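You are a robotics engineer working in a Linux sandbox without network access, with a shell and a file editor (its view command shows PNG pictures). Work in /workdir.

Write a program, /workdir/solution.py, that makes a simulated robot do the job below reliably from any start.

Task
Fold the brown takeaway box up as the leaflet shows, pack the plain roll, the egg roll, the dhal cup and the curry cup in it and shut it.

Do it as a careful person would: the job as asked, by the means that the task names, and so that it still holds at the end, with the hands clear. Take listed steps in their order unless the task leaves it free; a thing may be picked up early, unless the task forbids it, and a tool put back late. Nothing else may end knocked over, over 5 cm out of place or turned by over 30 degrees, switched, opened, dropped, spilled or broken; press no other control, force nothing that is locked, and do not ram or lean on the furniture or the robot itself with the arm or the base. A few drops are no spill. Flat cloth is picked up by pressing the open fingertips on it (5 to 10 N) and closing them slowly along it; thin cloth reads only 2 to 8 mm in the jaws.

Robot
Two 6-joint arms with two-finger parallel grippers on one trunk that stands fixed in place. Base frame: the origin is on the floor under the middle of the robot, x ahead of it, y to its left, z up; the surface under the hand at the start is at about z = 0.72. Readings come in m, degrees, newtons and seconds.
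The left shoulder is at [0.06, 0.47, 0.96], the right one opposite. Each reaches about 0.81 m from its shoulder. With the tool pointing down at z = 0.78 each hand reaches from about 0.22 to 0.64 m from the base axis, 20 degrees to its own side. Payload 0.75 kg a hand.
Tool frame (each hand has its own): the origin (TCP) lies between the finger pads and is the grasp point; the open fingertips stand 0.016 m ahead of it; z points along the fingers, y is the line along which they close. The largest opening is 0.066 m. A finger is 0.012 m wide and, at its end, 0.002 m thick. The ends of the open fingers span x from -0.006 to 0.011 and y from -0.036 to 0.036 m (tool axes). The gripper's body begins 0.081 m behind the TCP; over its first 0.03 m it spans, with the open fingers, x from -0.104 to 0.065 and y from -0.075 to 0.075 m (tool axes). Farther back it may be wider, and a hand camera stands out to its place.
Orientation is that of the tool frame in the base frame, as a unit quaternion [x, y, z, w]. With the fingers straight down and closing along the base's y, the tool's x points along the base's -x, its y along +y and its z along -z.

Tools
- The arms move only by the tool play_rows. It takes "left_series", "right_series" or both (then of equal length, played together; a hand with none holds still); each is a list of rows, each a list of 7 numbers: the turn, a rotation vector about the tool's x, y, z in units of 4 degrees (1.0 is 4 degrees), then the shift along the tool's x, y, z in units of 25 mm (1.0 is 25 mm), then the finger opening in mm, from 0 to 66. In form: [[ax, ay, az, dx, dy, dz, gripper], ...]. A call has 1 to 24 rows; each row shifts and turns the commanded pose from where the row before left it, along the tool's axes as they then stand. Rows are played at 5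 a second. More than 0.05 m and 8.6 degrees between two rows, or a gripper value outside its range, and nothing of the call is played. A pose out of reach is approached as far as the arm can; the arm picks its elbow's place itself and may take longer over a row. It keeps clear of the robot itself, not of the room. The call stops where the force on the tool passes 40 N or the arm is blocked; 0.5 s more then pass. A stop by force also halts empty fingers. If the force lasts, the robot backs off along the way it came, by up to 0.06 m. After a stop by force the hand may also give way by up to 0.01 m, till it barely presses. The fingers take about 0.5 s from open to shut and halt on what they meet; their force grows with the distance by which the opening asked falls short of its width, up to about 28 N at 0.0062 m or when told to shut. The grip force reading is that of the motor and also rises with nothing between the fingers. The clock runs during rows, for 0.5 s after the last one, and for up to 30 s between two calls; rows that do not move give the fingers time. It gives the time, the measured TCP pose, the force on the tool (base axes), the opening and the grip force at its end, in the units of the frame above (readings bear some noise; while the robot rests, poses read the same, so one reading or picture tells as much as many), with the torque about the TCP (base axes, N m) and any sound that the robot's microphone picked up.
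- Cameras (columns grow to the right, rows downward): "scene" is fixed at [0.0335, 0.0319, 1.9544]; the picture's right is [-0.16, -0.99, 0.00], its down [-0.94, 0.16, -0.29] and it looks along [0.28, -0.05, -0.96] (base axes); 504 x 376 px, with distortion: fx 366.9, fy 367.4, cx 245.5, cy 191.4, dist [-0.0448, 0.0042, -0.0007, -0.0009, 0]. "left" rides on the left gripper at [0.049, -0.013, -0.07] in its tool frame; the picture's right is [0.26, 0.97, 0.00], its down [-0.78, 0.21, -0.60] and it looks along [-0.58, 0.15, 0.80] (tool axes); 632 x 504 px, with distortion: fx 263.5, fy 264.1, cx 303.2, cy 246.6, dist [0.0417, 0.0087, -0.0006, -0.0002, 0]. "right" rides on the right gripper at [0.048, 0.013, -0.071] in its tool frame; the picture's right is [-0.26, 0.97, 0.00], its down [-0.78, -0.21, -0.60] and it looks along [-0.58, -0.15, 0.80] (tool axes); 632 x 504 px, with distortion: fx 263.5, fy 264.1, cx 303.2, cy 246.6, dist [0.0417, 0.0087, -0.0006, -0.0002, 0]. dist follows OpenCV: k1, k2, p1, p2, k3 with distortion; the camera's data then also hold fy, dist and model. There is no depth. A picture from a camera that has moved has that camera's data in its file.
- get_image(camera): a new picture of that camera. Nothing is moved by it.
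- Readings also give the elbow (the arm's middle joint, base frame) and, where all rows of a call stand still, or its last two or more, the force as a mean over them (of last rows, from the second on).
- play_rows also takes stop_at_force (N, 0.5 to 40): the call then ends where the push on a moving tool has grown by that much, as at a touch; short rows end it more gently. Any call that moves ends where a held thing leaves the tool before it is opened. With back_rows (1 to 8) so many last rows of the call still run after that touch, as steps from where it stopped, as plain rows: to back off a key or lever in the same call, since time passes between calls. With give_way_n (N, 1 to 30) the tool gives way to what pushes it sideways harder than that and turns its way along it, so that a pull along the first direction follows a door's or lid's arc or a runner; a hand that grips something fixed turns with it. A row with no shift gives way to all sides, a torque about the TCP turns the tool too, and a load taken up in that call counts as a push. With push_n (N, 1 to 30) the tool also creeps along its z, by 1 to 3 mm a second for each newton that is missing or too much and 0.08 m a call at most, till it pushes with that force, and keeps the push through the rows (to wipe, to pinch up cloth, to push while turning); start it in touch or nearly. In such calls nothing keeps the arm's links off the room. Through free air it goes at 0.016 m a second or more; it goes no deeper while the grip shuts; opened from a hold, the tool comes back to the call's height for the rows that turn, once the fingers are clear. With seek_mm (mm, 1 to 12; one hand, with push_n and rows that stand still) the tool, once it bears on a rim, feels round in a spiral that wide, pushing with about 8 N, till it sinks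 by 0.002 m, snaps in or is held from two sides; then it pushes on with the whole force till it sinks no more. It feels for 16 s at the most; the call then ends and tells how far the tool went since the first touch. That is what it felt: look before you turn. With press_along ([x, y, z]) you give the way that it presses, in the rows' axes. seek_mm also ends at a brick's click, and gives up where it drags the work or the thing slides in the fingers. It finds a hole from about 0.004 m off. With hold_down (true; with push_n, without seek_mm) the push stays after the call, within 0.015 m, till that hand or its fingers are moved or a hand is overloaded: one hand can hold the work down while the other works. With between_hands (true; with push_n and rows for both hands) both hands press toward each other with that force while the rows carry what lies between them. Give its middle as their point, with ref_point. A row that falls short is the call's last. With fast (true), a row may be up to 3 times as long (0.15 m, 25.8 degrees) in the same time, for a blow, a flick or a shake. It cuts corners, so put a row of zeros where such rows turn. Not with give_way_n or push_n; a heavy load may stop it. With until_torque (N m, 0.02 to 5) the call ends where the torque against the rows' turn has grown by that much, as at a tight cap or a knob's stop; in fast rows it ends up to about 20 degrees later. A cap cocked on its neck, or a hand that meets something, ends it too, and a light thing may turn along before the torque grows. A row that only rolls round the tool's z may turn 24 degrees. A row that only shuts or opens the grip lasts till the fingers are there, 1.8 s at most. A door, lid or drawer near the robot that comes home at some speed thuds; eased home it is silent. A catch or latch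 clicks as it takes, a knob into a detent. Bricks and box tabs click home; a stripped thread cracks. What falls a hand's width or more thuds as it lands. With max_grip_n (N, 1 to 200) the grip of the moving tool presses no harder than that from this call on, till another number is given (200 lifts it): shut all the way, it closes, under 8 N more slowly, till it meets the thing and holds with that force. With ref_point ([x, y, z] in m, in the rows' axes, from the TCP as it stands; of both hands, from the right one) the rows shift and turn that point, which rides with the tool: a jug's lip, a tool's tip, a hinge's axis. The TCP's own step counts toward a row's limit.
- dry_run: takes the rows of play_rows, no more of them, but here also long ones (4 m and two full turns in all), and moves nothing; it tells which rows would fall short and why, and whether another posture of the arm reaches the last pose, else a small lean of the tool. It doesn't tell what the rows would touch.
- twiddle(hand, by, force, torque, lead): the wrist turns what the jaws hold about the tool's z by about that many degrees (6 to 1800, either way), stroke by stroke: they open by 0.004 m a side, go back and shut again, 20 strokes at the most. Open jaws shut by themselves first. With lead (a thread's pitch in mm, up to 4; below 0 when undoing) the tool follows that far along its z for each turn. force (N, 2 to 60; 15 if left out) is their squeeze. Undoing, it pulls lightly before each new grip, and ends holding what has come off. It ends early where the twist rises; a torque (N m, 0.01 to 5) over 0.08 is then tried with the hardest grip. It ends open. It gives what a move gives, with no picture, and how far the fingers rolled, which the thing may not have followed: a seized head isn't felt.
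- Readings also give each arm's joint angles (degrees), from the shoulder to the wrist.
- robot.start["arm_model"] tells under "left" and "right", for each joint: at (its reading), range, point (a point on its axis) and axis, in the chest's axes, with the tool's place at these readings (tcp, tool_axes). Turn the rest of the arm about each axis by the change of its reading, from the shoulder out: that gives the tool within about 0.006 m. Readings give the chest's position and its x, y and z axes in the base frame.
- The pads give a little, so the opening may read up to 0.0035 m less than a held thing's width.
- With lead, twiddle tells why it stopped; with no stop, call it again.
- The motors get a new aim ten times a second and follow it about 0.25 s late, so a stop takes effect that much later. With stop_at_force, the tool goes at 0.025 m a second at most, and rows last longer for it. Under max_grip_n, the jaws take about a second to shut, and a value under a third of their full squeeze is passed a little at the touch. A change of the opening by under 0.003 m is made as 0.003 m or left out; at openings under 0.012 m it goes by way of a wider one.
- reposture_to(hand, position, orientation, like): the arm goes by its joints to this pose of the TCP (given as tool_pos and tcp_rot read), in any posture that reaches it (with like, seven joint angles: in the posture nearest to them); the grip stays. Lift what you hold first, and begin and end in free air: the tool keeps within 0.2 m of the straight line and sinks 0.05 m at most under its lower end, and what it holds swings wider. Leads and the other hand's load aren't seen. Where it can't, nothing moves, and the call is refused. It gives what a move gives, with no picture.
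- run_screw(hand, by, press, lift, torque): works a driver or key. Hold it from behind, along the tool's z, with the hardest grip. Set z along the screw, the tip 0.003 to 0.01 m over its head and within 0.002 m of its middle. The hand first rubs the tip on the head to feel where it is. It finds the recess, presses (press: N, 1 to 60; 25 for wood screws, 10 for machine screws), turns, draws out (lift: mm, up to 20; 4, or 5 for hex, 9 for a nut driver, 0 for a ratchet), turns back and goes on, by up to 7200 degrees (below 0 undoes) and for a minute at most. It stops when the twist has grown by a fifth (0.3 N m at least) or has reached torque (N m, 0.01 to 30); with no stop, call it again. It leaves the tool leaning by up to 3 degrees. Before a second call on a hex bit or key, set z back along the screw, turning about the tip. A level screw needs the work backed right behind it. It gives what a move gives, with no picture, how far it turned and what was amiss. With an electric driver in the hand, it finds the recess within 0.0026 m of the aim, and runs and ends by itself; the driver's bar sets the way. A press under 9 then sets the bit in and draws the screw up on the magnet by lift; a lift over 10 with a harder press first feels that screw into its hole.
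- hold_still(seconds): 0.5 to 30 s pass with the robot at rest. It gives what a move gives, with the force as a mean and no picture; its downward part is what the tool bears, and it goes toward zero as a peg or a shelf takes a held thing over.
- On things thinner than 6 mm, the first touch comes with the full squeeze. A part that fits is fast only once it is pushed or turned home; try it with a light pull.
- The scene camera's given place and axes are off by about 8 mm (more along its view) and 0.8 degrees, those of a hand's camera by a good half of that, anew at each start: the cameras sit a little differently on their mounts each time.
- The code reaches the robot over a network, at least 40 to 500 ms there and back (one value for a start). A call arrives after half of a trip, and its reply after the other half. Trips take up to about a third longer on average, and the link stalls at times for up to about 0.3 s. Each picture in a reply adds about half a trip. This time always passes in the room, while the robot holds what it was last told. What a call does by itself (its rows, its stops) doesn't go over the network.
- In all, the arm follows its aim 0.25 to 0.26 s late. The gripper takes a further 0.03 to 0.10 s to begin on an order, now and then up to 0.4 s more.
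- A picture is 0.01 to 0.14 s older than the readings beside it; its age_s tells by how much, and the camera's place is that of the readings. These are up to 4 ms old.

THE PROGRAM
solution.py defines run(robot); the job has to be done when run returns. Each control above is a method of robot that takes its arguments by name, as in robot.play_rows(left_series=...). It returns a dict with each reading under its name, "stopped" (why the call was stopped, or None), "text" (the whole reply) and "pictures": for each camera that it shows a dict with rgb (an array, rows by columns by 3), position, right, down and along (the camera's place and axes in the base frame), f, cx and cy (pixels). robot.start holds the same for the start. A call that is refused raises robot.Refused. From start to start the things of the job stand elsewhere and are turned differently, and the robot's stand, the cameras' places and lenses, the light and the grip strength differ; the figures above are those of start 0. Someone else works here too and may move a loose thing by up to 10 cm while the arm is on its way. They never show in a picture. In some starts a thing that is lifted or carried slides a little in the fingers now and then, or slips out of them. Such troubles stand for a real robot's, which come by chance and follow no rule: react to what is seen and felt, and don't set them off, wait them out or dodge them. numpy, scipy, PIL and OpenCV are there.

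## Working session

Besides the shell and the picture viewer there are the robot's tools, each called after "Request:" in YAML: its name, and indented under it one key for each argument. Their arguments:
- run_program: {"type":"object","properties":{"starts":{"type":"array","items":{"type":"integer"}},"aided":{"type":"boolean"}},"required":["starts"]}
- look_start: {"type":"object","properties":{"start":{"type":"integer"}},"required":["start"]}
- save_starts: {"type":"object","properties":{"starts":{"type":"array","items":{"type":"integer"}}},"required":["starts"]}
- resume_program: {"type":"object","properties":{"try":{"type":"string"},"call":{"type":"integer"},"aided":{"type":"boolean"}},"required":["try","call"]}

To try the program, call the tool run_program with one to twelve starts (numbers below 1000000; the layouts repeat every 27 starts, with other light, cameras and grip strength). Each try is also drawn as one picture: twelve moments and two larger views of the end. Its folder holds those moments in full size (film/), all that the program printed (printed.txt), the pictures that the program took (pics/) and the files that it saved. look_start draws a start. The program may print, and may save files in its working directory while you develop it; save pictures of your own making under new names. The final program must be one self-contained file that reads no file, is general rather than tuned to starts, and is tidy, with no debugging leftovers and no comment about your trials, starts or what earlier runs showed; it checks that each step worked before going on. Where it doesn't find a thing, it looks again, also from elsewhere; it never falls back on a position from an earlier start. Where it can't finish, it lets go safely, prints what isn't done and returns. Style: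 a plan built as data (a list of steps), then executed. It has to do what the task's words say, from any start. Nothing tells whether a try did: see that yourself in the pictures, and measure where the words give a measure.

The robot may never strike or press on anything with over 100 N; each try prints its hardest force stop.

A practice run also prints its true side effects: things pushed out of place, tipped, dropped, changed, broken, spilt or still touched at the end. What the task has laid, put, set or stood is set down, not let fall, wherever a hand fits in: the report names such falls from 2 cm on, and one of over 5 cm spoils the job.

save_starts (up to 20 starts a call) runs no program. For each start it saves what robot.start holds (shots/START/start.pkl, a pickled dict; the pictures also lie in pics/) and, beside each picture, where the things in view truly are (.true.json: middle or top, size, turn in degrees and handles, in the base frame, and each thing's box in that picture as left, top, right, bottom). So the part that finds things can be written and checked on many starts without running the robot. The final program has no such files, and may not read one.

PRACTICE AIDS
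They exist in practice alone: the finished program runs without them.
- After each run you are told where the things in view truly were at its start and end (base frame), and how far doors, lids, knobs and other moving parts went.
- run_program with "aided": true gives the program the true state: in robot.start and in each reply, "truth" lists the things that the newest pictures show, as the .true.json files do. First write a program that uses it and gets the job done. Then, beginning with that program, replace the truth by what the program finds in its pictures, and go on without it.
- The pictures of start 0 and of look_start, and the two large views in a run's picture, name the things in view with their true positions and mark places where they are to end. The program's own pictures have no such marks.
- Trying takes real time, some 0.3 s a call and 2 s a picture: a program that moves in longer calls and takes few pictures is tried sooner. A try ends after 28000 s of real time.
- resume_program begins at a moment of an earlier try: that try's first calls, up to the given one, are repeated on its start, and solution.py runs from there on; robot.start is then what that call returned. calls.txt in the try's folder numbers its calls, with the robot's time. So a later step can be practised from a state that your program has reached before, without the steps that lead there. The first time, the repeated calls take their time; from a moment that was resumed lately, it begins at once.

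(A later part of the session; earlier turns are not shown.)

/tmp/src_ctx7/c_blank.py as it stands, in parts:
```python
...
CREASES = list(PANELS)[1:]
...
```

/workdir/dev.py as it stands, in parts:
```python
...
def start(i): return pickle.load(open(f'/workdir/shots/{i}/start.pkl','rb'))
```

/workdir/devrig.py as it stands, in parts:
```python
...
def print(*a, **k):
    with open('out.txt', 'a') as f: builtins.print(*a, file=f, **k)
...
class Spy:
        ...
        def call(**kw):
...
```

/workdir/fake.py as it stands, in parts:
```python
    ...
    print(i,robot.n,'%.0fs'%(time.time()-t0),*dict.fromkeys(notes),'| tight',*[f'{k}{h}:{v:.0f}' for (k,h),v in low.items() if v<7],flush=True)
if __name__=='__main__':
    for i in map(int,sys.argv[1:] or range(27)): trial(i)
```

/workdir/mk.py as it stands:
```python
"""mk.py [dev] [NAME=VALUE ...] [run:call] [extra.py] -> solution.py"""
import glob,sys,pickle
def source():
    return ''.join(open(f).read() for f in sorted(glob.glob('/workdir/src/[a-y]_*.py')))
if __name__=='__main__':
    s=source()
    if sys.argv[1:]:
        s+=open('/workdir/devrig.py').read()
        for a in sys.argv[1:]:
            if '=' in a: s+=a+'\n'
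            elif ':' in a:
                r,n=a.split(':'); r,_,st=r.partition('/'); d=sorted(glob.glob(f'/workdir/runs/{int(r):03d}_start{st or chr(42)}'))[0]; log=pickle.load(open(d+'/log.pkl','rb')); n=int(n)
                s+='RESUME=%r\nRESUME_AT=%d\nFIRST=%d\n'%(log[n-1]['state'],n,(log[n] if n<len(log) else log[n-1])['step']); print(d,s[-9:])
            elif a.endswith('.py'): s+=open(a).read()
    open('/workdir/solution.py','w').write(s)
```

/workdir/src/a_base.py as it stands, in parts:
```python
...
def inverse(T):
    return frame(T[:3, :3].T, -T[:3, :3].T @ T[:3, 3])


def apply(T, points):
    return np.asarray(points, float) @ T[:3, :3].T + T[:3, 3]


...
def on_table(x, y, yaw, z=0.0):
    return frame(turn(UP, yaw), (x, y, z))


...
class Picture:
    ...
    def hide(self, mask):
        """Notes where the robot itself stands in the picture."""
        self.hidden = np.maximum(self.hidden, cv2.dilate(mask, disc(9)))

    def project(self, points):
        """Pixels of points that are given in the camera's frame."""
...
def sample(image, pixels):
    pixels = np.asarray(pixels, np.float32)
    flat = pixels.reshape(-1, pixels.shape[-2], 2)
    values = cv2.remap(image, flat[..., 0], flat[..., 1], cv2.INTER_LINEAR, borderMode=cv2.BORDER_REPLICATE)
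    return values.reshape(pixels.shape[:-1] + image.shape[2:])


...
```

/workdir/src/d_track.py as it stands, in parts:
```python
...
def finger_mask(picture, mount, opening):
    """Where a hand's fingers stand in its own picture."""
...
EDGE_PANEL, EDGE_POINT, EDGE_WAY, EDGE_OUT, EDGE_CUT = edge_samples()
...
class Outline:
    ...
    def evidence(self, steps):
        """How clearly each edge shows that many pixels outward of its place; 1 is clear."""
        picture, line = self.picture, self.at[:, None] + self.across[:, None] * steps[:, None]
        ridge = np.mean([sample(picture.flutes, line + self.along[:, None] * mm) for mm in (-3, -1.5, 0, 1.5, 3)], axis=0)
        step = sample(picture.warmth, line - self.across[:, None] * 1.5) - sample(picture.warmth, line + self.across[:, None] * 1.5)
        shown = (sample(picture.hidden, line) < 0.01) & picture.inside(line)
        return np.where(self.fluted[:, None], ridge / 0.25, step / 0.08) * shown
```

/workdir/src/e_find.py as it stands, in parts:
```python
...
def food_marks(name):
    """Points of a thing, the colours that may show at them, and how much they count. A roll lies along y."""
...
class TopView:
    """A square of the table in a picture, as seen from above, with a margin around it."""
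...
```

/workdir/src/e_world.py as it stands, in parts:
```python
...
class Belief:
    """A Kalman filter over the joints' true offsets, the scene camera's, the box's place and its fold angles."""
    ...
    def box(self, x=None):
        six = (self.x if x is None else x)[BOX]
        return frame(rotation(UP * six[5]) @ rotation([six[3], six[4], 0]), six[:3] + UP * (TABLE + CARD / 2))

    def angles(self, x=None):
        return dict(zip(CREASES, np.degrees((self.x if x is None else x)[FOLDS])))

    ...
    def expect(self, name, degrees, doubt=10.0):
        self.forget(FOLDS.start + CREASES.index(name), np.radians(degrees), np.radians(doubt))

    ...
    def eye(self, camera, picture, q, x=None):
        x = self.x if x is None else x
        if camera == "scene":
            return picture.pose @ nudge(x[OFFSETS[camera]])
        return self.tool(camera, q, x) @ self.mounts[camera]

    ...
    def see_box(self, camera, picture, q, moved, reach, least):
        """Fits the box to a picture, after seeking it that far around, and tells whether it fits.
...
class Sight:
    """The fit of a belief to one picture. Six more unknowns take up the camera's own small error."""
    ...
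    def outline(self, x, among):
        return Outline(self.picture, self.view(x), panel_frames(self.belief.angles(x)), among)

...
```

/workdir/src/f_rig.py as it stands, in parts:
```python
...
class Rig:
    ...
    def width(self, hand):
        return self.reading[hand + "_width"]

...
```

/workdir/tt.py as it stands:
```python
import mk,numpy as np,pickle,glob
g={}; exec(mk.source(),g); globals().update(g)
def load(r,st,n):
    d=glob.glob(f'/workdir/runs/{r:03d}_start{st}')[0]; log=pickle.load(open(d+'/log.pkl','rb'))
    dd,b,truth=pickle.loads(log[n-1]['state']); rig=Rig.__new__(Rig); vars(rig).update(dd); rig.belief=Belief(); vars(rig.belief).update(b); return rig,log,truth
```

```bash
cd /workdir; for s in 21 5 25; do echo "--- $s"; python3 sm.py 76/$s s20-21 'travel<park|let_go|egg roll|dhal|curry' | cut -c1-150; done; python3 pics.py 76/17 2 0.8 478 495 501 505; cp v/a.png v/b.png;  python3 pics.py 76/2 2 1.2 445 451
```

```text
--- 21
== 20 look for the food (after #449, 1646s)
#451 FOOD plain roll m0.12 at 556,51,79 err 1,6,1
== 21 pack the plain roll (after #451, 1650s)
#452 travel<pick_up l 132,-245,83 e-5,0,-15 F1,-2,3 w65.7/0 |
#453 travel<pick_up l 132,-244,61 e-1,0,-4 F2,-1,2 w65.7/0 |
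#454 FOOD plain roll m0.20 at 565,51,79 err 10,6,1
#455 pick_up l 149,-237,26 e1,2,-2 F-9,9,3 w57.7/0 |
#456 pick_up l 145,-246,8 e-1,-2,0 F-7,8,4 w57.7/0 |
#457 pick_up l 146,-247,8 e0,-3,0 F-6,7,2 w36.5/4 | PR=553,43,734,77
#458 pick_up l 143,-245,69 e-3,-1,-7 F3,-4,-5 w36.5/4 | PR=551,45,795,77
#459 travel l 82,-194,72 e0,0,-1 F7,-7,-4 w36.5/4 | PR=491,95,799,88
#460 put_down l 81,-193,40 e-1,0,-1 F-4,5,2 w36.5/4 | PR=490,96,765,89,1
#461 put_down l 88,-197,10 e4,-2,3 F-4,6,1 w36.5/4 | PR=495,93,736,88
#462 put_down l 88,-196,80 e4,-1,4 F1,-1,-4 w65.7/0 | PR=496,93,733,88
#463 FOOD plain roll m0.23 at 504,99,90 err 8,6,2
#464 travel<pick_up l 93,-192,122 e2,-3,4 F-9,7,0 w65.7/0 |
#465 travel<pick_up l 86,-201,80 e1,-1,1 F2,-2,1 w65.7/0 |
#466 FOOD plain roll m0.12 at 495,98,91 err -1,5,3
#467 pick_up l 73,-196,31 e0,0,-1 F-4,4,2 w58.7/0 |
#468 pick_up l 73,-199,8 e-1,-2,0 F-8,8,2 w58.7/0 |
#469 pick_up l 75,-199,8 e1,-2,1 F-5,5,2 w37.0/3 | PR=496,90,733,90
#470 pick_up l 72,-198,75 e-2,-1,0 F0,0,-4 w37.0/3 | PR=494,91,800,90,1
#471 travel l 55,1,85 e1,0,2 F7,-3,-3 w37.0/3 | PR=477,292,811,179
#472 LOOK l m0.00 BAD at 420,294,0 err -1,6,1.3 RFE=78(90) LFE=96(90) WT=41(79)
#472 LOOK l m0.00 BAD at 429,251,-11 err 8,-37,-10.2 RFE=78(90) LFE=96(90) WT=41(79)
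pack the plain roll: the box does not show as it should
#477 LOOK s m0.95 at 416,290,0 err -4,2,1.2 BW=37(33) lid=0(7) LF=57(53)
#478 FOOD plain roll m0.23 at 723,393,171 err 247,101,-8
== 21 pack the plain roll (after #478, 1715s)
!! <run_path>.Trouble: no hand reaches the plain roll
== end (after #478, 1716s) RS=89 LS=89 RFE=90 LFE=90 RBE=84 LBE=88 FW=90 WT=79 IW=100 BW=33 lid=7 RLW=97 LLW=93 LF=53

--- 5
== 20 look for the food (after #462, 1718s)
#464 FOOD plain roll m0.10 at 382,43,172 err 1,0,0
== 21 pack the plain roll (after #464, 1724s)
#465 travel<pick_up l -37,-279,71 e0,-1,-1 F1,-1,2 w65.8/0 |
#466 FOOD plain roll m0.12 at 385,40,173 err 4,-3,1
#467 pick_up l -28,-274,30 e1,1,-1 F-1,2,2 w57.8/0 |
#468 pick_up l -31,-278,5 e0,-1,-1 F-3,4,3 w57.8/0 |
#469 pick_up l -32,-278,5 e-1,-1,-1 F-5,8,2 w37.4/4 |
#470 pick_up l -32,-277,72 e-1,-1,-2 F0,0,-4 w37.4/4 | PR=382,44,800,173
#471 travel l 51,0,81 e0,0,1 F7,-3,-3 w37.4/4 | PR=461,321,809,-179,1
#472 LOOK l m1.00 at 414,317,0 err 5,2,0.4 LFE=94(90) WT=38(79) IW=106(100) BW=41(37)
#473 put_down l 51,2,43 e0,0,0 F2,-1,1 w37.4/4 | PR=460,323,771,-180,1
#474 put_down l 50,1,8 e-2,-1,-1 F-2,2,4 w37.4/4 | PR=459,323,737,-179
#475 put_down l 52,1,79 e0,-1,1 F1,0,-3 w65.4/0 |
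#476 FOOD plain roll m0.46 at 430,279,86 err -30,-44,85
#476 FOOD plain roll m0.43 at 435,276,98 err -25,-47,-83
#477 travel<pick_up l 20,-44,80 e0,-1,1 F0,-1,2 w65.4/0 |
#478 FOOD plain roll m0.37 at 407,264,108 err -53,-59,-73
#478 FOOD plain roll m0.50 at 408,266,103 err -52,-57,-78
pack the plain roll: the plain roll is not where it was
#483 LOOK s m0.92 at 413,313,0 err 3,-2,0.5 BW=42(37) lid=0(9) RLW=99(95) LF=59(52)
#484 FOOD plain roll m0.24 at 756,329,2 err 296,6,1
== 21 pack the plain roll (after #484, 1774s)
!! <run_path>.Trouble: no hand reaches the plain roll
== end (after #484, 1774s) RS=88 LS=89 RFE=90 LFE=90 RBE=84 LBE=85 FW=90 WT=79 IW=100 BW=37 lid=9 RLW=95 LLW=96 LF=52

--- 25
== 20 look for the food (after #475, 1747s)
#477 FOOD plain roll m0.11 at 568,-46,90 err 3,5,0
== 21 pack the plain roll (after #477, 1753s)
#478 travel<pick_up r 142,-244,92 e-8,7,-7 F-6,-7,2 w66.0/0 |
#479 travel<pick_up r 144,-242,74 e0,4,3 F2,1,3 w66.0/0 |
#480 FOOD plain roll m0.22 at 571,-44,91 err 6,7,1
#481 pick_up r 158,-248,39 e1,0,1 F-6,-9,2 w58.0/0 |
#482 pick_up r 152,-247,11 e-1,2,2 F-7,-9,4 w58.0/0 |
#483 pick_up r 153,-246,12 e0,3,2 F-5,-7,3 w38.5/2 | PR=564,-48,734,-89
#484 pick_up r 150,-250,71 e-3,-1,-6 F3,3,-4 w35.6/6 | PR=561,-51,789,-89,1
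#485 travel r 50,-142,70 e-1,1,-2 F6,11,-4 w36.0/6 | PR=465,55,785,-60,1
#486 put_down r 62,-150,48 e2,-1,1 F-4,-6,1 w35.9/6 | PR=476,47,763,-61,1
#487 put_down r 56,-141,18 e0,5,10 F-6,-9,7 w36.0/5 | PR=470,57,733,-60
#488 put_down r 52,-146,74 e-4,-1,-3 F1,3,-4 w66.0/0 |
#489 FOOD plain roll m0.24 at 474,65,119 err 4,8,-1
#492 travel<pick_up l 88,-52,160 e-4,-7,0 F-10,6,-1 w65.6/0 |
#493 travel<pick_up l 47,-146,77 e-1,-1,0 F1,-1,2 w65.6/0 |
#494 FOOD plain roll m0.12 at 474,64,119 err 4,7,-1
#495 pick_up l 52,-143,33 e0,0,0 F1,-1,2 w57.6/0 |
#496 pick_up l 52,-142,7 e0,2,-1 F-8,9,3 w57.6/0 |
#497 pick_up l 53,-144,6 e2,-1,-2 F6,-5,3 w36.5/6 |
#498 pick_up l 51,-143,72 e0,1,-4 F0,1,-3 w36.3/5 | PR=469,58,800,-61,1
#499 travel l 53,1,77 e0,0,0 F8,-6,-3 w36.3/5 | PR=475,201,805,-1,1
#500 LOOK l m0.88 at 424,207,-1 err 2,6,0.2 RFE=83(90) WT=38(82) IW=107(97)
#501 put_down l 53,3,45 e0,0,0 F1,0,1 w36.3/4 | PR=476,204,774,-1,1
#502 put_down l 48,0,8 e-4,-2,-1 F-6,4,3 w36.4/5 | PR=470,201,737,-1,1
#503 put_down l 50,-2,77 e-2,-4,-1 F0,0,-4 w66.0/0 |
#504 FOOD plain roll m0.39 at 471,204,-1 err 0,4,0
#504 FOOD plain roll m0.56 at 456,216,13 err -15,16,14
pack the plain roll: the plain roll is not where it was put
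#509 LOOK s m0.99 at 425,202,-1 err 2,1,-0.0
#510 FOOD plain roll m0.23 at 786,264,-4 err 315,64,-4
== 21 pack the plain roll (after #510, 1835s)
!! <run_path>.Trouble: no hand reaches the plain roll
== end (after #510, 1836s) RS=89 LS=89 RFE=90 LFE=90 RBE=90 LBE=86 FW=90 WT=82 IW=97 BW=36 lid=-0 RLW=94 LLW=96 LF=53
```

View /workdir/v/b.png

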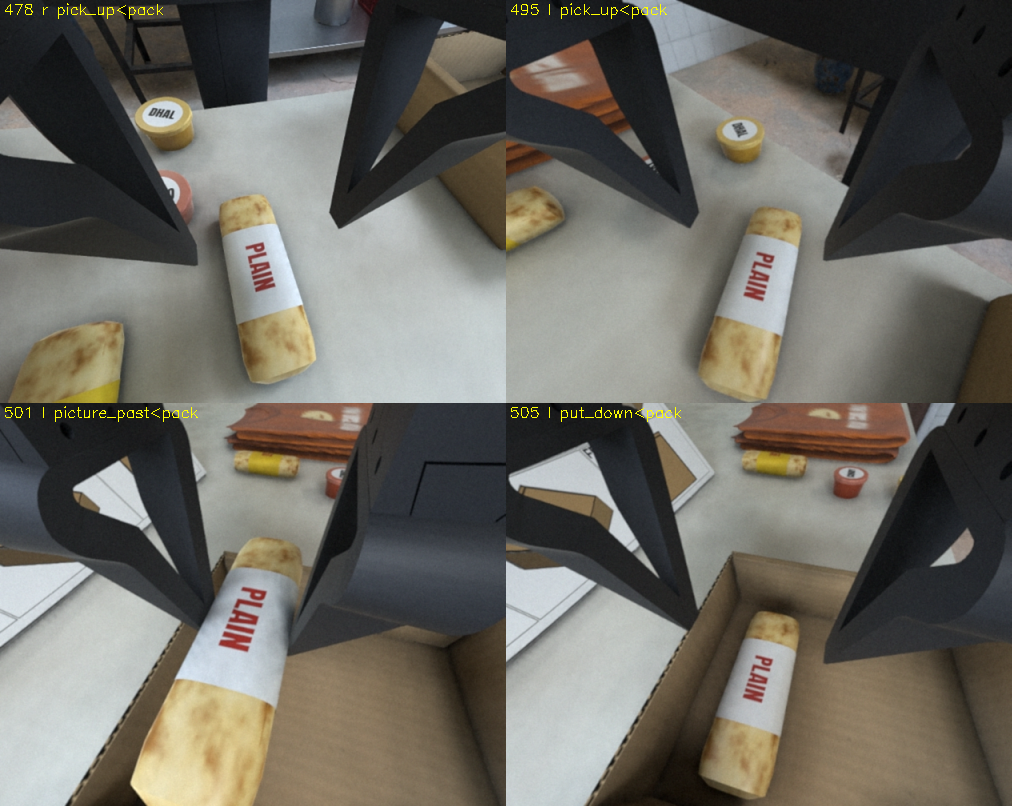

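View /workdir/v/a.png

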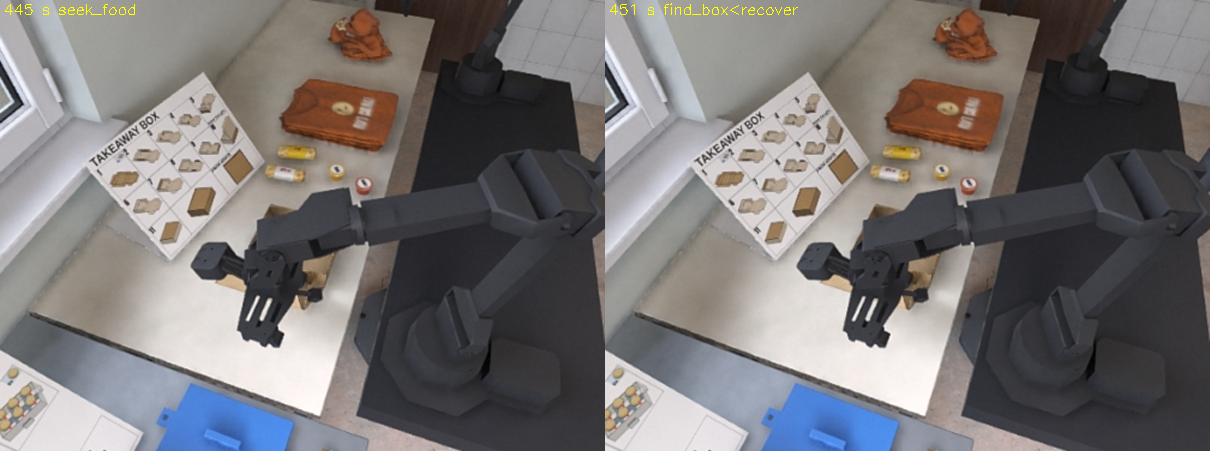

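```bash
cd /workdir; grep -h "DC=" runs/076_start13/out.txt | cut -c1-200; cat > a_.py <<'E'
from tt import *
import dev
print([tuple(np.round(dev.start(i)['pictures']['scene']['position'],1).tolist()) for i in range(27)])
for st,n in ((17,495),(17,505),(13,478),(5,476),(25,504),(25,494),(13,484),(5,484),(2,445)):
    rig,log,tr=load(76,st,n); e=log[n-1]; p=Picture(e['pic']); eye=rig.belief.eye(e['cam'],p,e['q'])
    t=tr['plain roll']; off=rig.belief.box()[:2,3]-tr['brown takeaway box']['centre'][:2]
    T=on_table(*(np.array(t['centre'][:2])+off),t['yaw'],t['centre'][2]-0.0135)
    v=TopView(p,eye,T[:2,3],0.3,0.01); base=(np.dstack([p.warmth,p.redness])-v.colours)[0,0]
    out=''
    for pts,_,_ in food_marks('plain roll'):
        px=p.project(apply(inverse(eye)@T,pts)); c=sample(v.colours,px[None])[0]; gr=sample(p.grey,px[None])[0]
        out+=' | %.2f %.3f g%3.0f'%(*np.median(c,axis=0),np.median(gr))
    print(st,n,e['cam'][0],np.round(base,3),out,' table g%.0f'%np.median(sample(p.grey,v.pixels)[v.shown&(sample(v.colours[...,0],v.pixels)<0.04)]))
E
python3 a_.py; cat src/d_track.py
```

```text
#1 travel<park l 329,577,257 e0,-1,0 F6,2,2 w66.0/0 | box=490,261,-5 CC=463,-63,734,141 DC=407,43,734,21 ER=619,-104,733,-90 PR=568,15,733,-95
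#274 sweep_front<roll_over r -66,-162,21 e0,-1,-1 F-4,-6,4 w0.0/25 | DC=415,-25,734,21
[(0.0, 0.0, 2.0), (0.2, 0.1, 1.8), (0.2, 0.8, 1.6), (0.2, 0.3, 1.7), (0.1, 0.2, 1.7), (0.0, 0.1, 2.0), (0.1, 0.2, 1.7), (0.1, 0.1, 1.7), (0.2, -0.0, 1.7), (0.1, 0.0, 1.7), (0.2, 0.3, 1.8), (0.2, 0.3, 1.7), (0.1, -0.0, 1.7), (0.3, 0.4, 1.7), (0.2, 0.2, 1.8), (0.1, 0.1, 1.7), (0.4, 1.2, 1.6), (0.0, 0.1, 2.1), (0.0, 0.3, 1.7), (0.1, 0.1, 1.7), (-0.1, 0.1, 2.0), (0.2, 0.2, 1.7), (0.3, 0.8, 1.4), (0.3, 0.3, 1.7), (0.1, 0.2, 2.1), (0.1, 0.2, 1.7), (0.1, -0.3, 1.6)]
17 495 l [ 0.015 -0.004]  | -0.03 -0.008 g171 | 0.19 0.056 g136 | 0.02 0.008 g119  table g137
17 505 l [ 0.004 -0.01 ]  | -0.01 0.005 g175 | 0.22 0.072 g130 | 0.16 0.075 g 66  table g154
13 478 l [0.082 0.037]  | -0.02 -0.003 g169 | 0.21 0.064 g126 | 0.15 0.066 g 69  table g158
5 476 l [0.056 0.018]  | -0.03 -0.005 g154 | 0.20 0.062 g113 | 0.13 0.060 g 66  table g129
25 504 l [0.054 0.021]  | -0.02 -0.003 g171 | 0.22 0.066 g123 | 0.15 0.066 g 59  table g156
25 494 l [0.059 0.024]  | -0.03 -0.007 g160 | 0.20 0.059 g126 | 0.01 0.004 g110  table g136
13 484 s [0.033 0.011]  | 0.00 0.007 g167 | 0.21 0.066 g127 | 0.15 0.066 g 62  table g179
5 484 s [0.054 0.023]  | 0.02 0.013 g114 | 0.18 0.066 g 88 | 0.15 0.065 g 36  table g139
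2 445 s [0.019 0.014]  | 0.03 0.013 g169 | 0.20 0.056 g139 | 0.05 0.015 g127  table g157


# ---------------------------------------------------------------- the fingers in a hand's own picture

TIP = np.array([0.0038, 0.0, 0.016])  # middle of the fingertips' ends in the tool's frame
MOUNT_DOUBT = np.r_[0.003, 0.003, 0.0055, np.radians([0.3, 0.3, 0.3])]


def finger_edges(opening):
    """Points on the fingers' outline as their own camera sees it, and the outline's direction there."""
    points, ways = [], []
    for side in (-1, 1):
        corners = np.array([(-0.0168, 0.004, -0.03), (-0.0012, -0.0001, 0.016), (0.0088, -0.0001, 0.016),
                            (0.0088, 0.0014, 0.016), (0.0137, 0.0117, -0.008)])
        corners[:, 1] = side * (corners[:, 1] + opening / 2)
        for a, b, shares in ((0, 1, np.linspace(0.05, 0.95, 14)), (1, 2, np.linspace(0.2, 0.8, 6)),
                             (3, 4, np.linspace(0.1, 0.95, 10))):
            points += [corners[a] + (corners[b] - corners[a]) * share for share in shares]
            ways += [unit(corners[b] - corners[a]) * side] * len(shares)
    return np.array(points), np.array(ways)


def find_mount(picture, mount, opening):
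    """The camera's true frame on the tool, from the open fingers, and the misfit in pixels."""
    points, ways = finger_edges(opening)
    six = np.zeros(6)

    def pixels(six, points=points):
        return picture.project(apply(inverse(mount @ nudge(six)), points))

    for reach in (40, 25, 10, 4, 3):
        at = pixels(six)
        across = unit(pixels(six, points + ways * 1e-4) - at)[:, ::-1] * (1, -1)
        steps = np.arange(-reach, reach + 0.1, 0.5)
        shade = sample(np.minimum(picture.grey, 100) if reach > 5 else picture.grey,
                       at[:, None] + across[:, None] * steps[:, None])
        offset, strength = peak(np.gradient(shade, axis=1), steps)
        found = at + across * offset[:, None]
        for _ in range(3):
            miss = ((pixels(six) - found) * across).sum(axis=1)
            J = np.stack([((pixels(six + step) - pixels(six)) * across).sum(axis=1) / 1e-6
                          for step in np.eye(6) * 1e-6], axis=1)
            weight = (strength > 3) / (1 + (5 * miss / reach) ** 2) / (0.75 if reach < 5 else 12)
            six = six - np.linalg.solve(J.T @ (J * weight[:, None]) + np.diag(MOUNT_DOUBT ** -2),
                                        J.T @ (weight * miss) + six / MOUNT_DOUBT ** 2)
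    return mount @ nudge(six), float(np.mean(np.minimum(np.abs(miss), 3)))


def finger_mask(picture, mount, opening):
    """Where a hand's fingers stand in its own picture."""
    mask = np.zeros(picture.grey.shape, np.uint8)
    for side in (-1, 1):
        corners = np.array([(-0.0012, 0, 0.016), (0.0088, 0, 0.016), (0.0088, 0.0014, 0.016), (0.0137, 0.0117, -0.008),
                            (0.016, 0.03, -0.03), (0.016, 0.035, -0.055), (-0.04, 0.004, -0.085), (-0.04, 0.06, -0.085)])
        corners[:, 1] = side * (corners[:, 1] + opening / 2)
        cv2.fillConvexPoly(mask, cv2.convexHull(picture.project(apply(inverse(mount), corners)).astype(np.int32)), 1)
    return mask


# ---------------------------------------------------------------- the box in a picture

def covers(name, points):
    """Which points of the flat blank lie on this panel."""
    def within(loop):
        a, b = loop[:, None, :2], np.roll(loop, -1, axis=0)[:, None, :2]
        spans = (a[..., 1] > points[:, 1]) != (b[..., 1] > points[:, 1])
        rise = np.where(b[..., 1] == a[..., 1], 1, b[..., 1] - a[..., 1])
        cross = a[..., 0] + (points[:, 1] - a[..., 1]) * (b[..., 0] - a[..., 0]) / rise
        return (spans & (points[:, 0] < cross)).sum(axis=0) % 2 == 1
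    on = within(OUTLINES[name])
    return on & ~within(SLOTS[0]) & ~within(SLOTS[1]) if name == "floor" else on


def edge_samples(spacing=0.005):
    """Points along the panels' edges: panel, place, direction of the edge, the way out of the card, and whether it is cut."""
    rows = []
    for index, name in enumerate(PANELS):
        for loop in [OUTLINES[name]] + (SLOTS if name == "floor" else []):
            for a, b in zip(loop, np.roll(loop, -1, axis=0)):
                length = np.linalg.norm(b - a)
                if length > 0.008:
                    way, count = (b - a) / length, int(round(length / spacing))
                    rows += [[index, *(a + (b - a) * share), *way, way[1], -way[0], 0.0] for share in (np.arange(count) + 0.5) / count]
    rows = np.array(rows)
    cut = ~np.any([covers(name, rows[:, 1:3] + rows[:, 7:9] * 0.0008) for name in PANELS], axis=0)
    return rows[:, 0].astype(int), rows[:, 1:4], rows[:, 4:7], rows[:, 7:10], cut


EDGE_PANEL, EDGE_POINT, EDGE_WAY, EDGE_OUT, EDGE_CUT = edge_samples()
EDGE_FLUTED = EDGE_CUT & (np.abs(EDGE_WAY[:, 1]) > 0.7)  # cuts across the flutes show as dark, dashed lines
HANGS_ON = np.zeros((len(PANELS), len(CREASES)), bool)
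for _k, _name in enumerate(CREASES):
    HANGS_ON[_k + 1] = HANGS_ON[list(PANELS).index(PANELS[_name][0])]
    HANGS_ON[_k + 1, _k] = True


def first_hit(frames, eye, rays):
    """For rays from the eye, in the box's frame: how many of their lengths away the card is."""
    depth = np.full(len(rays), np.inf)
    for name in PANELS:
        back = inverse(frames[name])
        origin, ways = apply(back, eye), rays @ back[:3, :3].T
        t = -origin[2] / np.where(np.abs(ways[:, 2]) < 1e-9, 1e-9, ways[:, 2])
        hit = (t > 0) & (t < depth) & covers(name, origin[:2] + ways[:, :2] * t[:, None])
        depth[hit] = t[hit]
    return depth


def posed(frames, panels, vectors, weight=1.0):
    """Points (or directions, with weight 0) of the flat blank, carried along with their panels."""
    F = np.array([frames[name] for name in PANELS])[panels]
    return np.einsum("nij,nj->ni", F[:, :3, :3], vectors) + weight * F[:, :3, 3]


class Outline:
    """Where the edges of the box are to show in a picture: against the background, or as fluted cuts."""

    def __init__(self, picture, view, frames, among):
        index = np.flatnonzero(among)
        panel, eye = EDGE_PANEL[index], inverse(view)[:3, 3]
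        middle = posed(frames, panel, EDGE_POINT[index])
        way, out = posed(frames, panel, EDGE_WAY[index], 0), posed(frames, panel, EDGE_OUT[index], 0)
        distance = np.linalg.norm(middle - eye, axis=1)
        aside = unit(np.cross(way, middle - eye))
        aside *= np.where((aside * out).sum(axis=1) < 0, -1, 1)[:, None]
        facing = (out * (eye - middle)).sum(axis=1) / distance
        fluted = EDGE_FLUTED[index] & (facing * CARD * picture.f[0] / distance > 1.8) & (out[:, 2] > 0.3)
        fluted &= first_hit(frames, eye, middle + out * 0.002 - eye) > 1
        face = np.sign((np.cross(out, way) * aside).sum(axis=1)) * ~fluted
        flat = EDGE_POINT[index] + UP * (face * CARD / 2)[:, None]
        points = posed(frames, panel, flat)
        clear = np.isinf(first_hit(frames, eye, points + aside * (distance * 0.006 + 0.0012 * ~EDGE_CUT[index])[:, None] - eye))
        at = picture.project(apply(view, points))
        along = (picture.project(apply(view, points + way * 1e-4)) - at) * 10 + 1e-9  # pixels for a millimetre
        across = unit(along)[:, ::-1] * (1, -1)
        across *= np.sign(((picture.project(apply(view, points + aside * 1e-4)) - at) * across).sum(axis=1))[:, None]
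        use = (fluted | clear) & (apply(view, points)[:, 2] > 0.03) & picture.inside(at, 4)
        use &= sample(picture.hidden, at[None])[0] < 0.01
        self.picture, self.index, self.flat, self.fluted = picture, index[use], flat[use], fluted[use]
        self.at, self.along, self.across = at[use], along[use], across[use]

    def evidence(self, steps):
        """How clearly each edge shows that many pixels outward of its place; 1 is clear."""
        picture, line = self.picture, self.at[:, None] + self.across[:, None] * steps[:, None]
        ridge = np.mean([sample(picture.flutes, line + self.along[:, None] * mm) for mm in (-3, -1.5, 0, 1.5, 3)], axis=0)
        step = sample(picture.warmth, line - self.across[:, None] * 1.5) - sample(picture.warmth, line + self.across[:, None] * 1.5)
        shown = (sample(picture.hidden, line) < 0.01) & picture.inside(line)
        return np.where(self.fluted[:, None], ridge / 0.25, step / 0.08) * shown
```

```bash
cd /workdir; python3 sm.py 76/0 s15-15 'touch_down|leave|travel' | cut -c1-120 | grep -v "work<stroke.*|$" | head -60; python3 sm.py 76/0 c431-441 | cut -c1-150; echo; python3 sm.py 76/21 c355-378 | cut -c1-150
```

```text
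== 15 fold the right lid wing up (after #359, 1374s)
#361 LOOK l m0.95 at 419,294,0 err 3,-7,0.4
#365 work<stroke l 108,228,1 e-3,-2,-2 F12,3,25 w52.4/7 | box=415,298,0
#366 work<stroke l 93,228,6 e-16,-3,-5 F4,0,33 w31.7/0 | box=416,295,2
#369 LOOK l m0.87 at 421,292,2 err 4,-4,0.1 RLW=-5(0)
#372 work<stroke l 108,228,1 e-3,-2,-1 F8,2,15 w51.7/8 | box=416,293,2
#374 work<stroke l 86,228,14 e-13,-2,-10 F0,1,26 w28.2/0 | box=419,291,4
#375 work<stroke l 114,226,16 e-1,-4,-1 F-2,0,20 w63.8/0 | box=420,293,2
#377 LOOK l m0.90 at 423,291,3 err 4,-3,0.6 RLW=-4(0)
#382 work<stroke l 95,229,6 e-14,-1,-5 F4,0,32 w30.4/0 | box=421,290,4
#385 LOOK l m0.85 at 424,287,4 err 3,-3,-0.2 RLW=-5(0)
#388 work<stroke l 108,229,1 e-3,-1,-2 F7,2,17 w52.1/8 | box=420,288,4
#390 work<stroke l 87,229,15 e-11,-1,-9 F-1,0,28 w30.1/0 | box=423,285,5
#391 work<stroke l 114,229,16 e-1,-2,-1 F-4,0,23 w64.0/0 | box=424,288,4
#393 LOOK l m0.90 at 427,286,5 err 3,-2,0.6 RLW=-4(0)
#398 work<stroke l 101,230,10 e-8,0,-2 F13,1,25 w49.9/13 | box=426,283,6 RLW=22
#399 work<stroke l 110,229,1 e-8,-2,-3 F-9,1,24 w66.0/0 | box=422,283,6 RLW=6
#401 LOOK l m0.85 at 427,281,6 err 4,-3,0.3 RLW=-2(6)
#406 work<stroke l 94,229,21 e-4,-1,-4 F7,2,25 w40.9/14 | box=426,278,9 RLW=60
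#407 work<stroke l 113,229,16 e-2,-1,-1 F-9,0,27 w64.7/0 | box=424,278,9 RLW=24
#409 LOOK l m0.83 at 426,276,9 err 2,-3,-0.1 RLW=26(24)
#412 work<stroke l 106,230,1 e-3,0,-1 F3,2,16 w42.5/8 | RLW=30
#414 work<stroke l 98,230,16 e-4,0,-2 F2,2,27 w33.4/11 | box=423,275,10 RLW=80
#415 work<stroke l 116,230,12 e-3,-1,0 F-7,2,24 w65.3/0 | box=421,275,10 RLW=41
#417 LOOK l m0.82 at 424,272,10 err 3,-3,-0.2 RLW=42(41)
#420 work<draw l 89,228,5 e1,-2,1 F2,1,13 w3.5/2 | box=421,273,10 RLW=113
#421 draw |
#422 work<draw l 101,227,3 e-1,-3,0 F-5,0,9 w30.1/0 | RLW=65
#424 LOOK l m0.90 at 422,269,10 err 2,-3,-0.7 RLW=64(65)
#427 work<draw l 61,229,8 e3,-1,0 F5,4,21 w12.1/0 | RLW=160
#428 draw |
#429 work<draw l 78,228,3 e2,-3,0 F-2,0,9 w44.4/0 | RLW=94
#431 LOOK l m0.82 at 421,268,11 err 2,-4,-0.3 RLW=94(94)
#431 LOOK l m0.82 at 421,268,11 err 2,-4,-0.3 RLW=94(94)
== 16 fold the left lid wing up (after #431, 1692s)
#432 travel l -52,239,108 e0,1,1 F5,0,-1 w65.8/0 |
#433 travel l -118,218,78 e0,-2,0 F1,0,2 w65.8/0 |
#434 LOOK l m0.90 at 419,270,11 err 0,-2,-0.4 LFE=84(90)
#435 touch_down<land l -116,215,41 e0,0,0 F1,-1,2 w58.7/0 | >> left hand out of reach, approached as far as the arm can: row 4 (row 4: the arm would m
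#436 escape l -120,221,45 e-5,0,-3 F-3,-1,1 w64.9/0 |
#437 escape l -122,221,48 e-3,0,-1 F3,-1,-3 w63.8/0 |
#438 escape l -123,223,71 e-3,2,-2 F5,0,-2 w63.8/0 |
#439 LOOK l m0.98 at 420,271,11 err 1,-1,-0.1 LFE=84(90) LLW=-1(0)
#440 touch_down<land l -123,222,62 e0,0,0 F0,-1,3 w58.7/0 | >> left hand out of reach, approached as far as the arm can: row 1 (row 1: the arm would m
#441 escape l -127,221,66 e-5,-1,-2 F-3,1,1 w64.9/0 |

#355 LOOK l m0.93 at 416,281,7 err -6,8,0.9 RLW=97(97)
== 16 fold the left lid wing up (after #355, 1299s)
#356 travel l -51,240,110 e2,-1,2 F6,0,-2 w65.9/0 |
#357 travel l -116,218,79 e1,-1,0 F2,-1,2 w65.9/0 |
#358 LOOK l m0.87 at 417,280,7 err -5,7,1.1
#359 touch_down<land l -110,217,10 e3,-2,0 F-3,0,3 w58.9/0 |
#360 touch_down<land l -111,219,2 e4,-2,-1 F-1,-1,10 w58.9/0 |
#361 work<stroke l -112,218,2 e0,-3,-1 F-9,3,25 w57.8/6 | box=421,273,6
#362 work<stroke l -110,218,2 e-1,-3,-1 F-14,1,26 w54.3/8 |
#363 work<stroke l -98,220,8 e9,-1,-4 F-2,-2,11 w34.2/0 | box=427,276,7 LLW=4
#364 work<stroke l -112,219,3 e1,-2,0 F3,0,2 w65.9/0 |
#365 leave<stroke l -109,220,67 e1,-1,3 F-1,-1,-4 w65.9/0 |
#366 LOOK l m0.95 at 421,282,8 err -6,7,1.3 LLW=-1(4)
#367 touch_down<land l -111,220,12 e1,0,0 F-3,-2,4 w60.1/0 |
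#368 touch_down<land l -114,220,1 e1,-1,0 F-3,0,12 w60.1/0 |
#369 work<stroke l -113,220,2 e0,0,0 F0,0,6 w57.1/0 | >> row 2 : the force on the tool passed its limit at 42 N (the readings are from after the 
#370 escape l -115,220,9 e-2,-1,0 F-2,-1,4 w63.1/0 |
#371 escape l -118,222,10 e-1,1,0 F3,0,-3 w65.9/0 |
#372 escape l -119,220,73 e-1,-1,0 F4,1,-3 w65.9/0 |
#373 LOOK l m0.92 at 422,282,8 err -5,7,1.4 LLW=1(4)
#374 touch_down<land l -118,221,9 e-1,0,0 F-1,0,3 w60.1/0 |
#375 touch_down<land l -115,221,1 e-1,0,0 F-5,1,20 w59.8/0 |
#376 work<stroke l -110,221,1 e1,0,0 F-8,4,20 w49.8/9 |
#377 work<stroke l -110,221,2 e2,1,0 F-7,0,13 w49.8/8 |
#378 work<stroke l -97,222,21 e3,1,-1 F-9,1,18 w40.7/11 | box=435,277,8 LLW=60
```

```bash
cd /workdir; python3 sm.py 76/10 c203-214 | cut -c1-170;  python3 sm.py 76/10 c236-265 'park|let_go|FOOD' | cut -c1-170; python3 pics.py 76/10 3 0.6 212 214 244 246 255 264
```

```text
#203 travel<draw_ear l 77,77,81 e0,-1,0 F-1,1,2 w66.0/0 |
#204 LOOK l m0.97 at 413,281,2 err -1,-1,-0.1 LBE=-1(-7)
#205 draw_ear l 77,80,65 e0,0,0 F0,0,2 w66.0/0 |
#206 touch_down<draw_ear l 76,81,13 e0,0,0 F-1,1,2 w66.0/0 |
#207 touch_down<draw_ear l 79,77,5 e3,-2,1 F0,0,17 w65.5/0 |
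#208 draw_ear l 65,49,2 e0,-1,1 F-2,4,20 w2.9/12 | box=412,284,2 RBE=136
#209 draw_ear |
#210 draw_ear l 64,65,3 e1,-4,0 F3,-2,-2 w41.9/0 | box=414,279,2 RBE=80
#211 draw_ear l 65,67,83 e2,-2,0 F-2,0,-4 w41.9/0 |
#212 LOOK l m0.70 BAD at 413,281,2 err -1,2,0.0 RS=90(81) RBE=79(80) LBE=-1(-7)
#212 LOOK l m0.00 BAD at 428,278,-12 err 14,-1,-13.8 RS=82(81) RBE=68(80) LBE=-1(-7)
#213 travel<draw_ear l -52,38,237 e0,0,2 F5,-3,0 w65.8/0 |
#214 LOOK l m0.84 at 416,279,2 err 2,0,0.3 RS=82(81) RBE=101(80) LBE=-1(-7)
== 9 fold the left back ear in (after #214, 755s)
#236 LOOK l m0.81 at 414,262,-2 err 4,1,1.4 RBE=97(80)
#237 draw_ear l -77,67,64 e0,0,0 F0,1,2 w66.0/0 |
#238 touch_down<draw_ear l -74,65,13 e0,0,0 F1,1,3 w66.0/0 |
#239 touch_down<draw_ear l -76,66,5 e0,-1,1 F-1,3,25 w64.6/0 |
#240 draw_ear l -74,35,3 e1,0,1 F3,1,2 w2.3/13 | box=404,253,-8 LBE=146
#241 draw_ear | box=402,252,-8
#242 draw_ear l -63,51,7 e4,-3,4 F3,-2,-4 w43.8/0 | box=404,248,-7 LBE=93 LS=81
#243 draw_ear l -65,54,84 e2,0,1 F0,0,-4 w43.8/0 | LBE=87
#244 LOOK l m0.62 BAD at 409,260,-6 err 4,12,0.9 LS=78(81) RBE=96(80) LBE=106(87)
#244 LOOK l m0.69 BAD at 408,251,-6 err 3,3,0.8 LS=78(81) RBE=98(80) LBE=93(87)
#245 travel<draw_ear l -51,39,229 e0,1,0 F-5,2,-2 w65.8/0 |
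#246 LOOK l m0.83 at 406,248,-6 err 1,0,0.7 LS=80(81) RBE=100(80) LBE=112(87)
== 10 set the box square (after #246, 876s)
#247 travel<bring_box l -103,-2,83 e0,-1,0 F0,1,2 w39.8/0 |
#248 LOOK l m0.90 at 406,248,-6 err 1,0,0.6 RBE=100(80) LBE=112(87)
#249 bring_box l -99,-2,32 e0,-1,0 F-5,1,1 w35.7/0 |
#250 bring_box l -99,0,33 e1,0,1 F4,-3,0 w2.0/21 | box=403,250,-7 LS=89
#251 bring_box l -99,0,33 e1,0,1 F-3,4,3 w2.0/21 | box=411,242,-1
#252 bring_box l -102,0,87 e2,0,1 F0,0,-3 w66.0/0 | LS=84
#253 LOOK l m0.87 at 414,242,-0 err 3,0,0.8 RBE=100(79) LBE=113(87)
== 11 fold the front wall up (after #253, 891s)
#254 travel<tilt_box l -74,65,87 e0,0,1 F3,-2,-3 w30.0/0 |
#255 LOOK l m0.74 at 413,242,-0 err 2,0,0.5 RBE=100(79) LBE=113(87)
#256 tilt_box l -49,54,52 e0,0,0 F4,-3,-1 w30.0/0 | box=423,233,-1 LS=92 >> row 6 : the force on the tool passed its limit at 52 N (the readings are from after the 
fold the front wall up: a move was stopped: row 6 : the force on the tool passed its limit at 52 N (the readings are from after the stop)
#261 LOOK s m0.99 at 423,238,-1 err 2,0,-0.3 RBE=100(79) LBE=113(84)
== 11 fold the front wall up (after #262, 909s)
#263 travel<tilt_box l -81,67,77 e-1,0,-1 F1,0,2 w30.0/0 |
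#264 LOOK l m0.83 at 423,238,-1 err 2,0,-0.3 RBE=100(79) LBE=113(84)
#265 tilt_box l -48,55,52 e0,0,0 F2,-1,1 w30.2/0 | box=437,228,-1 LS=92 >> row 5 : the force on the tool passed its limit at 45 N (the readings are from after the 
!! <run_path>.Stopped: a move was stopped: row 5 : the force on the tool passed its limit at 45 N (the readings are from after the stop)
== end (after #265, 915s) RS=81 LS=92 RFE=86 LFE=85 RBE=79 LBE=84 FW=-0 WT=1 IW=0 BW=0 lid=0 RLW=0 LLW=0 LF=-0
```

View /workdir/v/a.png

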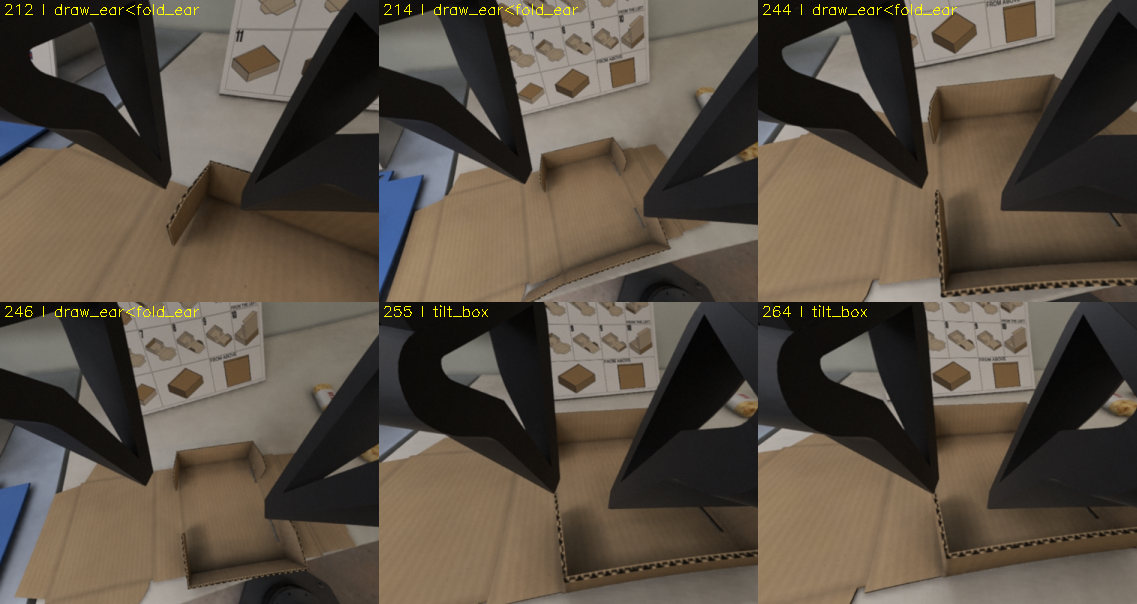

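```bash
cd /workdir; cat > ov.py <<'E'
"""ov.py cols scale run/start:call[:fit][t] ... : refit logged looks and draw the outline (green matched, red not); t = with true angles"""
import sys,copy
from tt import *
import tt
def refit(spec):
    a=spec.rstrip('t').split(':'); r,st=map(int,a[0].split('/')); n=int(a[1]); k=int(a[2]) if len(a)>2 else 0
    rig,log,tr=load(r,st,n); e=log[n-1]; before,moved,reach=e['fits'][k]; w=Belief(); vars(w).update(copy.deepcopy(before)); p=Picture(e['pic']); c=e['cam']
    if c!='scene': p.hide(finger_mask(p,w.mounts[c],rig.width(c)))
    true={k:tr.get('brown takeaway box '+k,{}).get('now',np.nan) for k in CREASES}
    if spec.endswith('t'):
        for k,v in true.items():
            if v==v: w.expect(k,v,2)
        moved={}
    got=[]; f=Sight.fit
    def fit(s,*a):
        m=f(s,*a)
        if a[0][-1]==3: got.append((m,s))
        return m
    Sight.fit=fit; w.see_box(c,p,e['q'],moved,reach,0); Sight.fit=f
    m,s=max(got,key=lambda x:x[0]); return p,s,m,true,c
if __name__=='__main__':
    cols,sc=int(sys.argv[1]),float(sys.argv[2]); ims=[]
    for spec in sys.argv[3:]:
        p,s,m,true,c=refit(spec); o=s.outline(s.x,EDGE_PANEL>=0); im=cv2.resize(np.clip(p.rgb,0,255).astype(np.uint8)[:,:,::-1],None,fx=sc,fy=sc,interpolation=cv2.INTER_CUBIC)
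        ev=o.evidence(np.arange(-2,2.1,.5)).max(axis=1)
        for at,v,fl in zip(o.at,ev,o.fluted): cv2.circle(im,tuple(((at+.5)*sc).astype(int)),2,((255,255,0) if fl else (0,255,0)) if v>.4 else ((255,0,255) if fl else (0,0,255)),-1)
        if c!='scene': im=cv2.rotate(im,cv2.ROTATE_180)
        A=s.belief.angles(s.x); print(spec,'m%.2f'%m,len(ev),*['%s=%.0f(%.0f)'%(k,A[k],v) for k,v in true.items() if abs(A[k]-v)>3]); cv2.putText(im,spec,(3,14),0,.5,(0,255,255),1); ims.append(im)
    h=max(i.shape[0] for i in ims); w=max(i.shape[1] for i in ims); M=np.zeros((-(-len(ims)//cols)*h,cols*w,3),np.uint8)
    for k,i in enumerate(ims): M[k//cols*h:k//cols*h+i.shape[0],k%cols*w:k%cols*w+i.shape[1]]=i
    cv2.imwrite('/workdir/v/a.png',M)
E
python3 ov.py 3 0.85 76/10:244 76/10:244t 76/10:246 76/10:212 76/10:172 76/17:165
```

```text
76/10:244 m0.62 133 right front ear=83(86) right back ear=96(80) left back ear=106(87)
76/10:244t m0.60 152 left side=88(81)
76/10:246 m0.83 282 right front ear=83(86) right back ear=100(80) left back ear=112(87)
76/10:212 m0.70 40 right side=90(81) left back ear=-1(-7)
76/10:172 m0.50 108 left side=96(84) left back ear=-0(-7)
76/17:165 m0.18 132 left side=94(82) left front ear=45(38) right back ear=-16(-12)
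```

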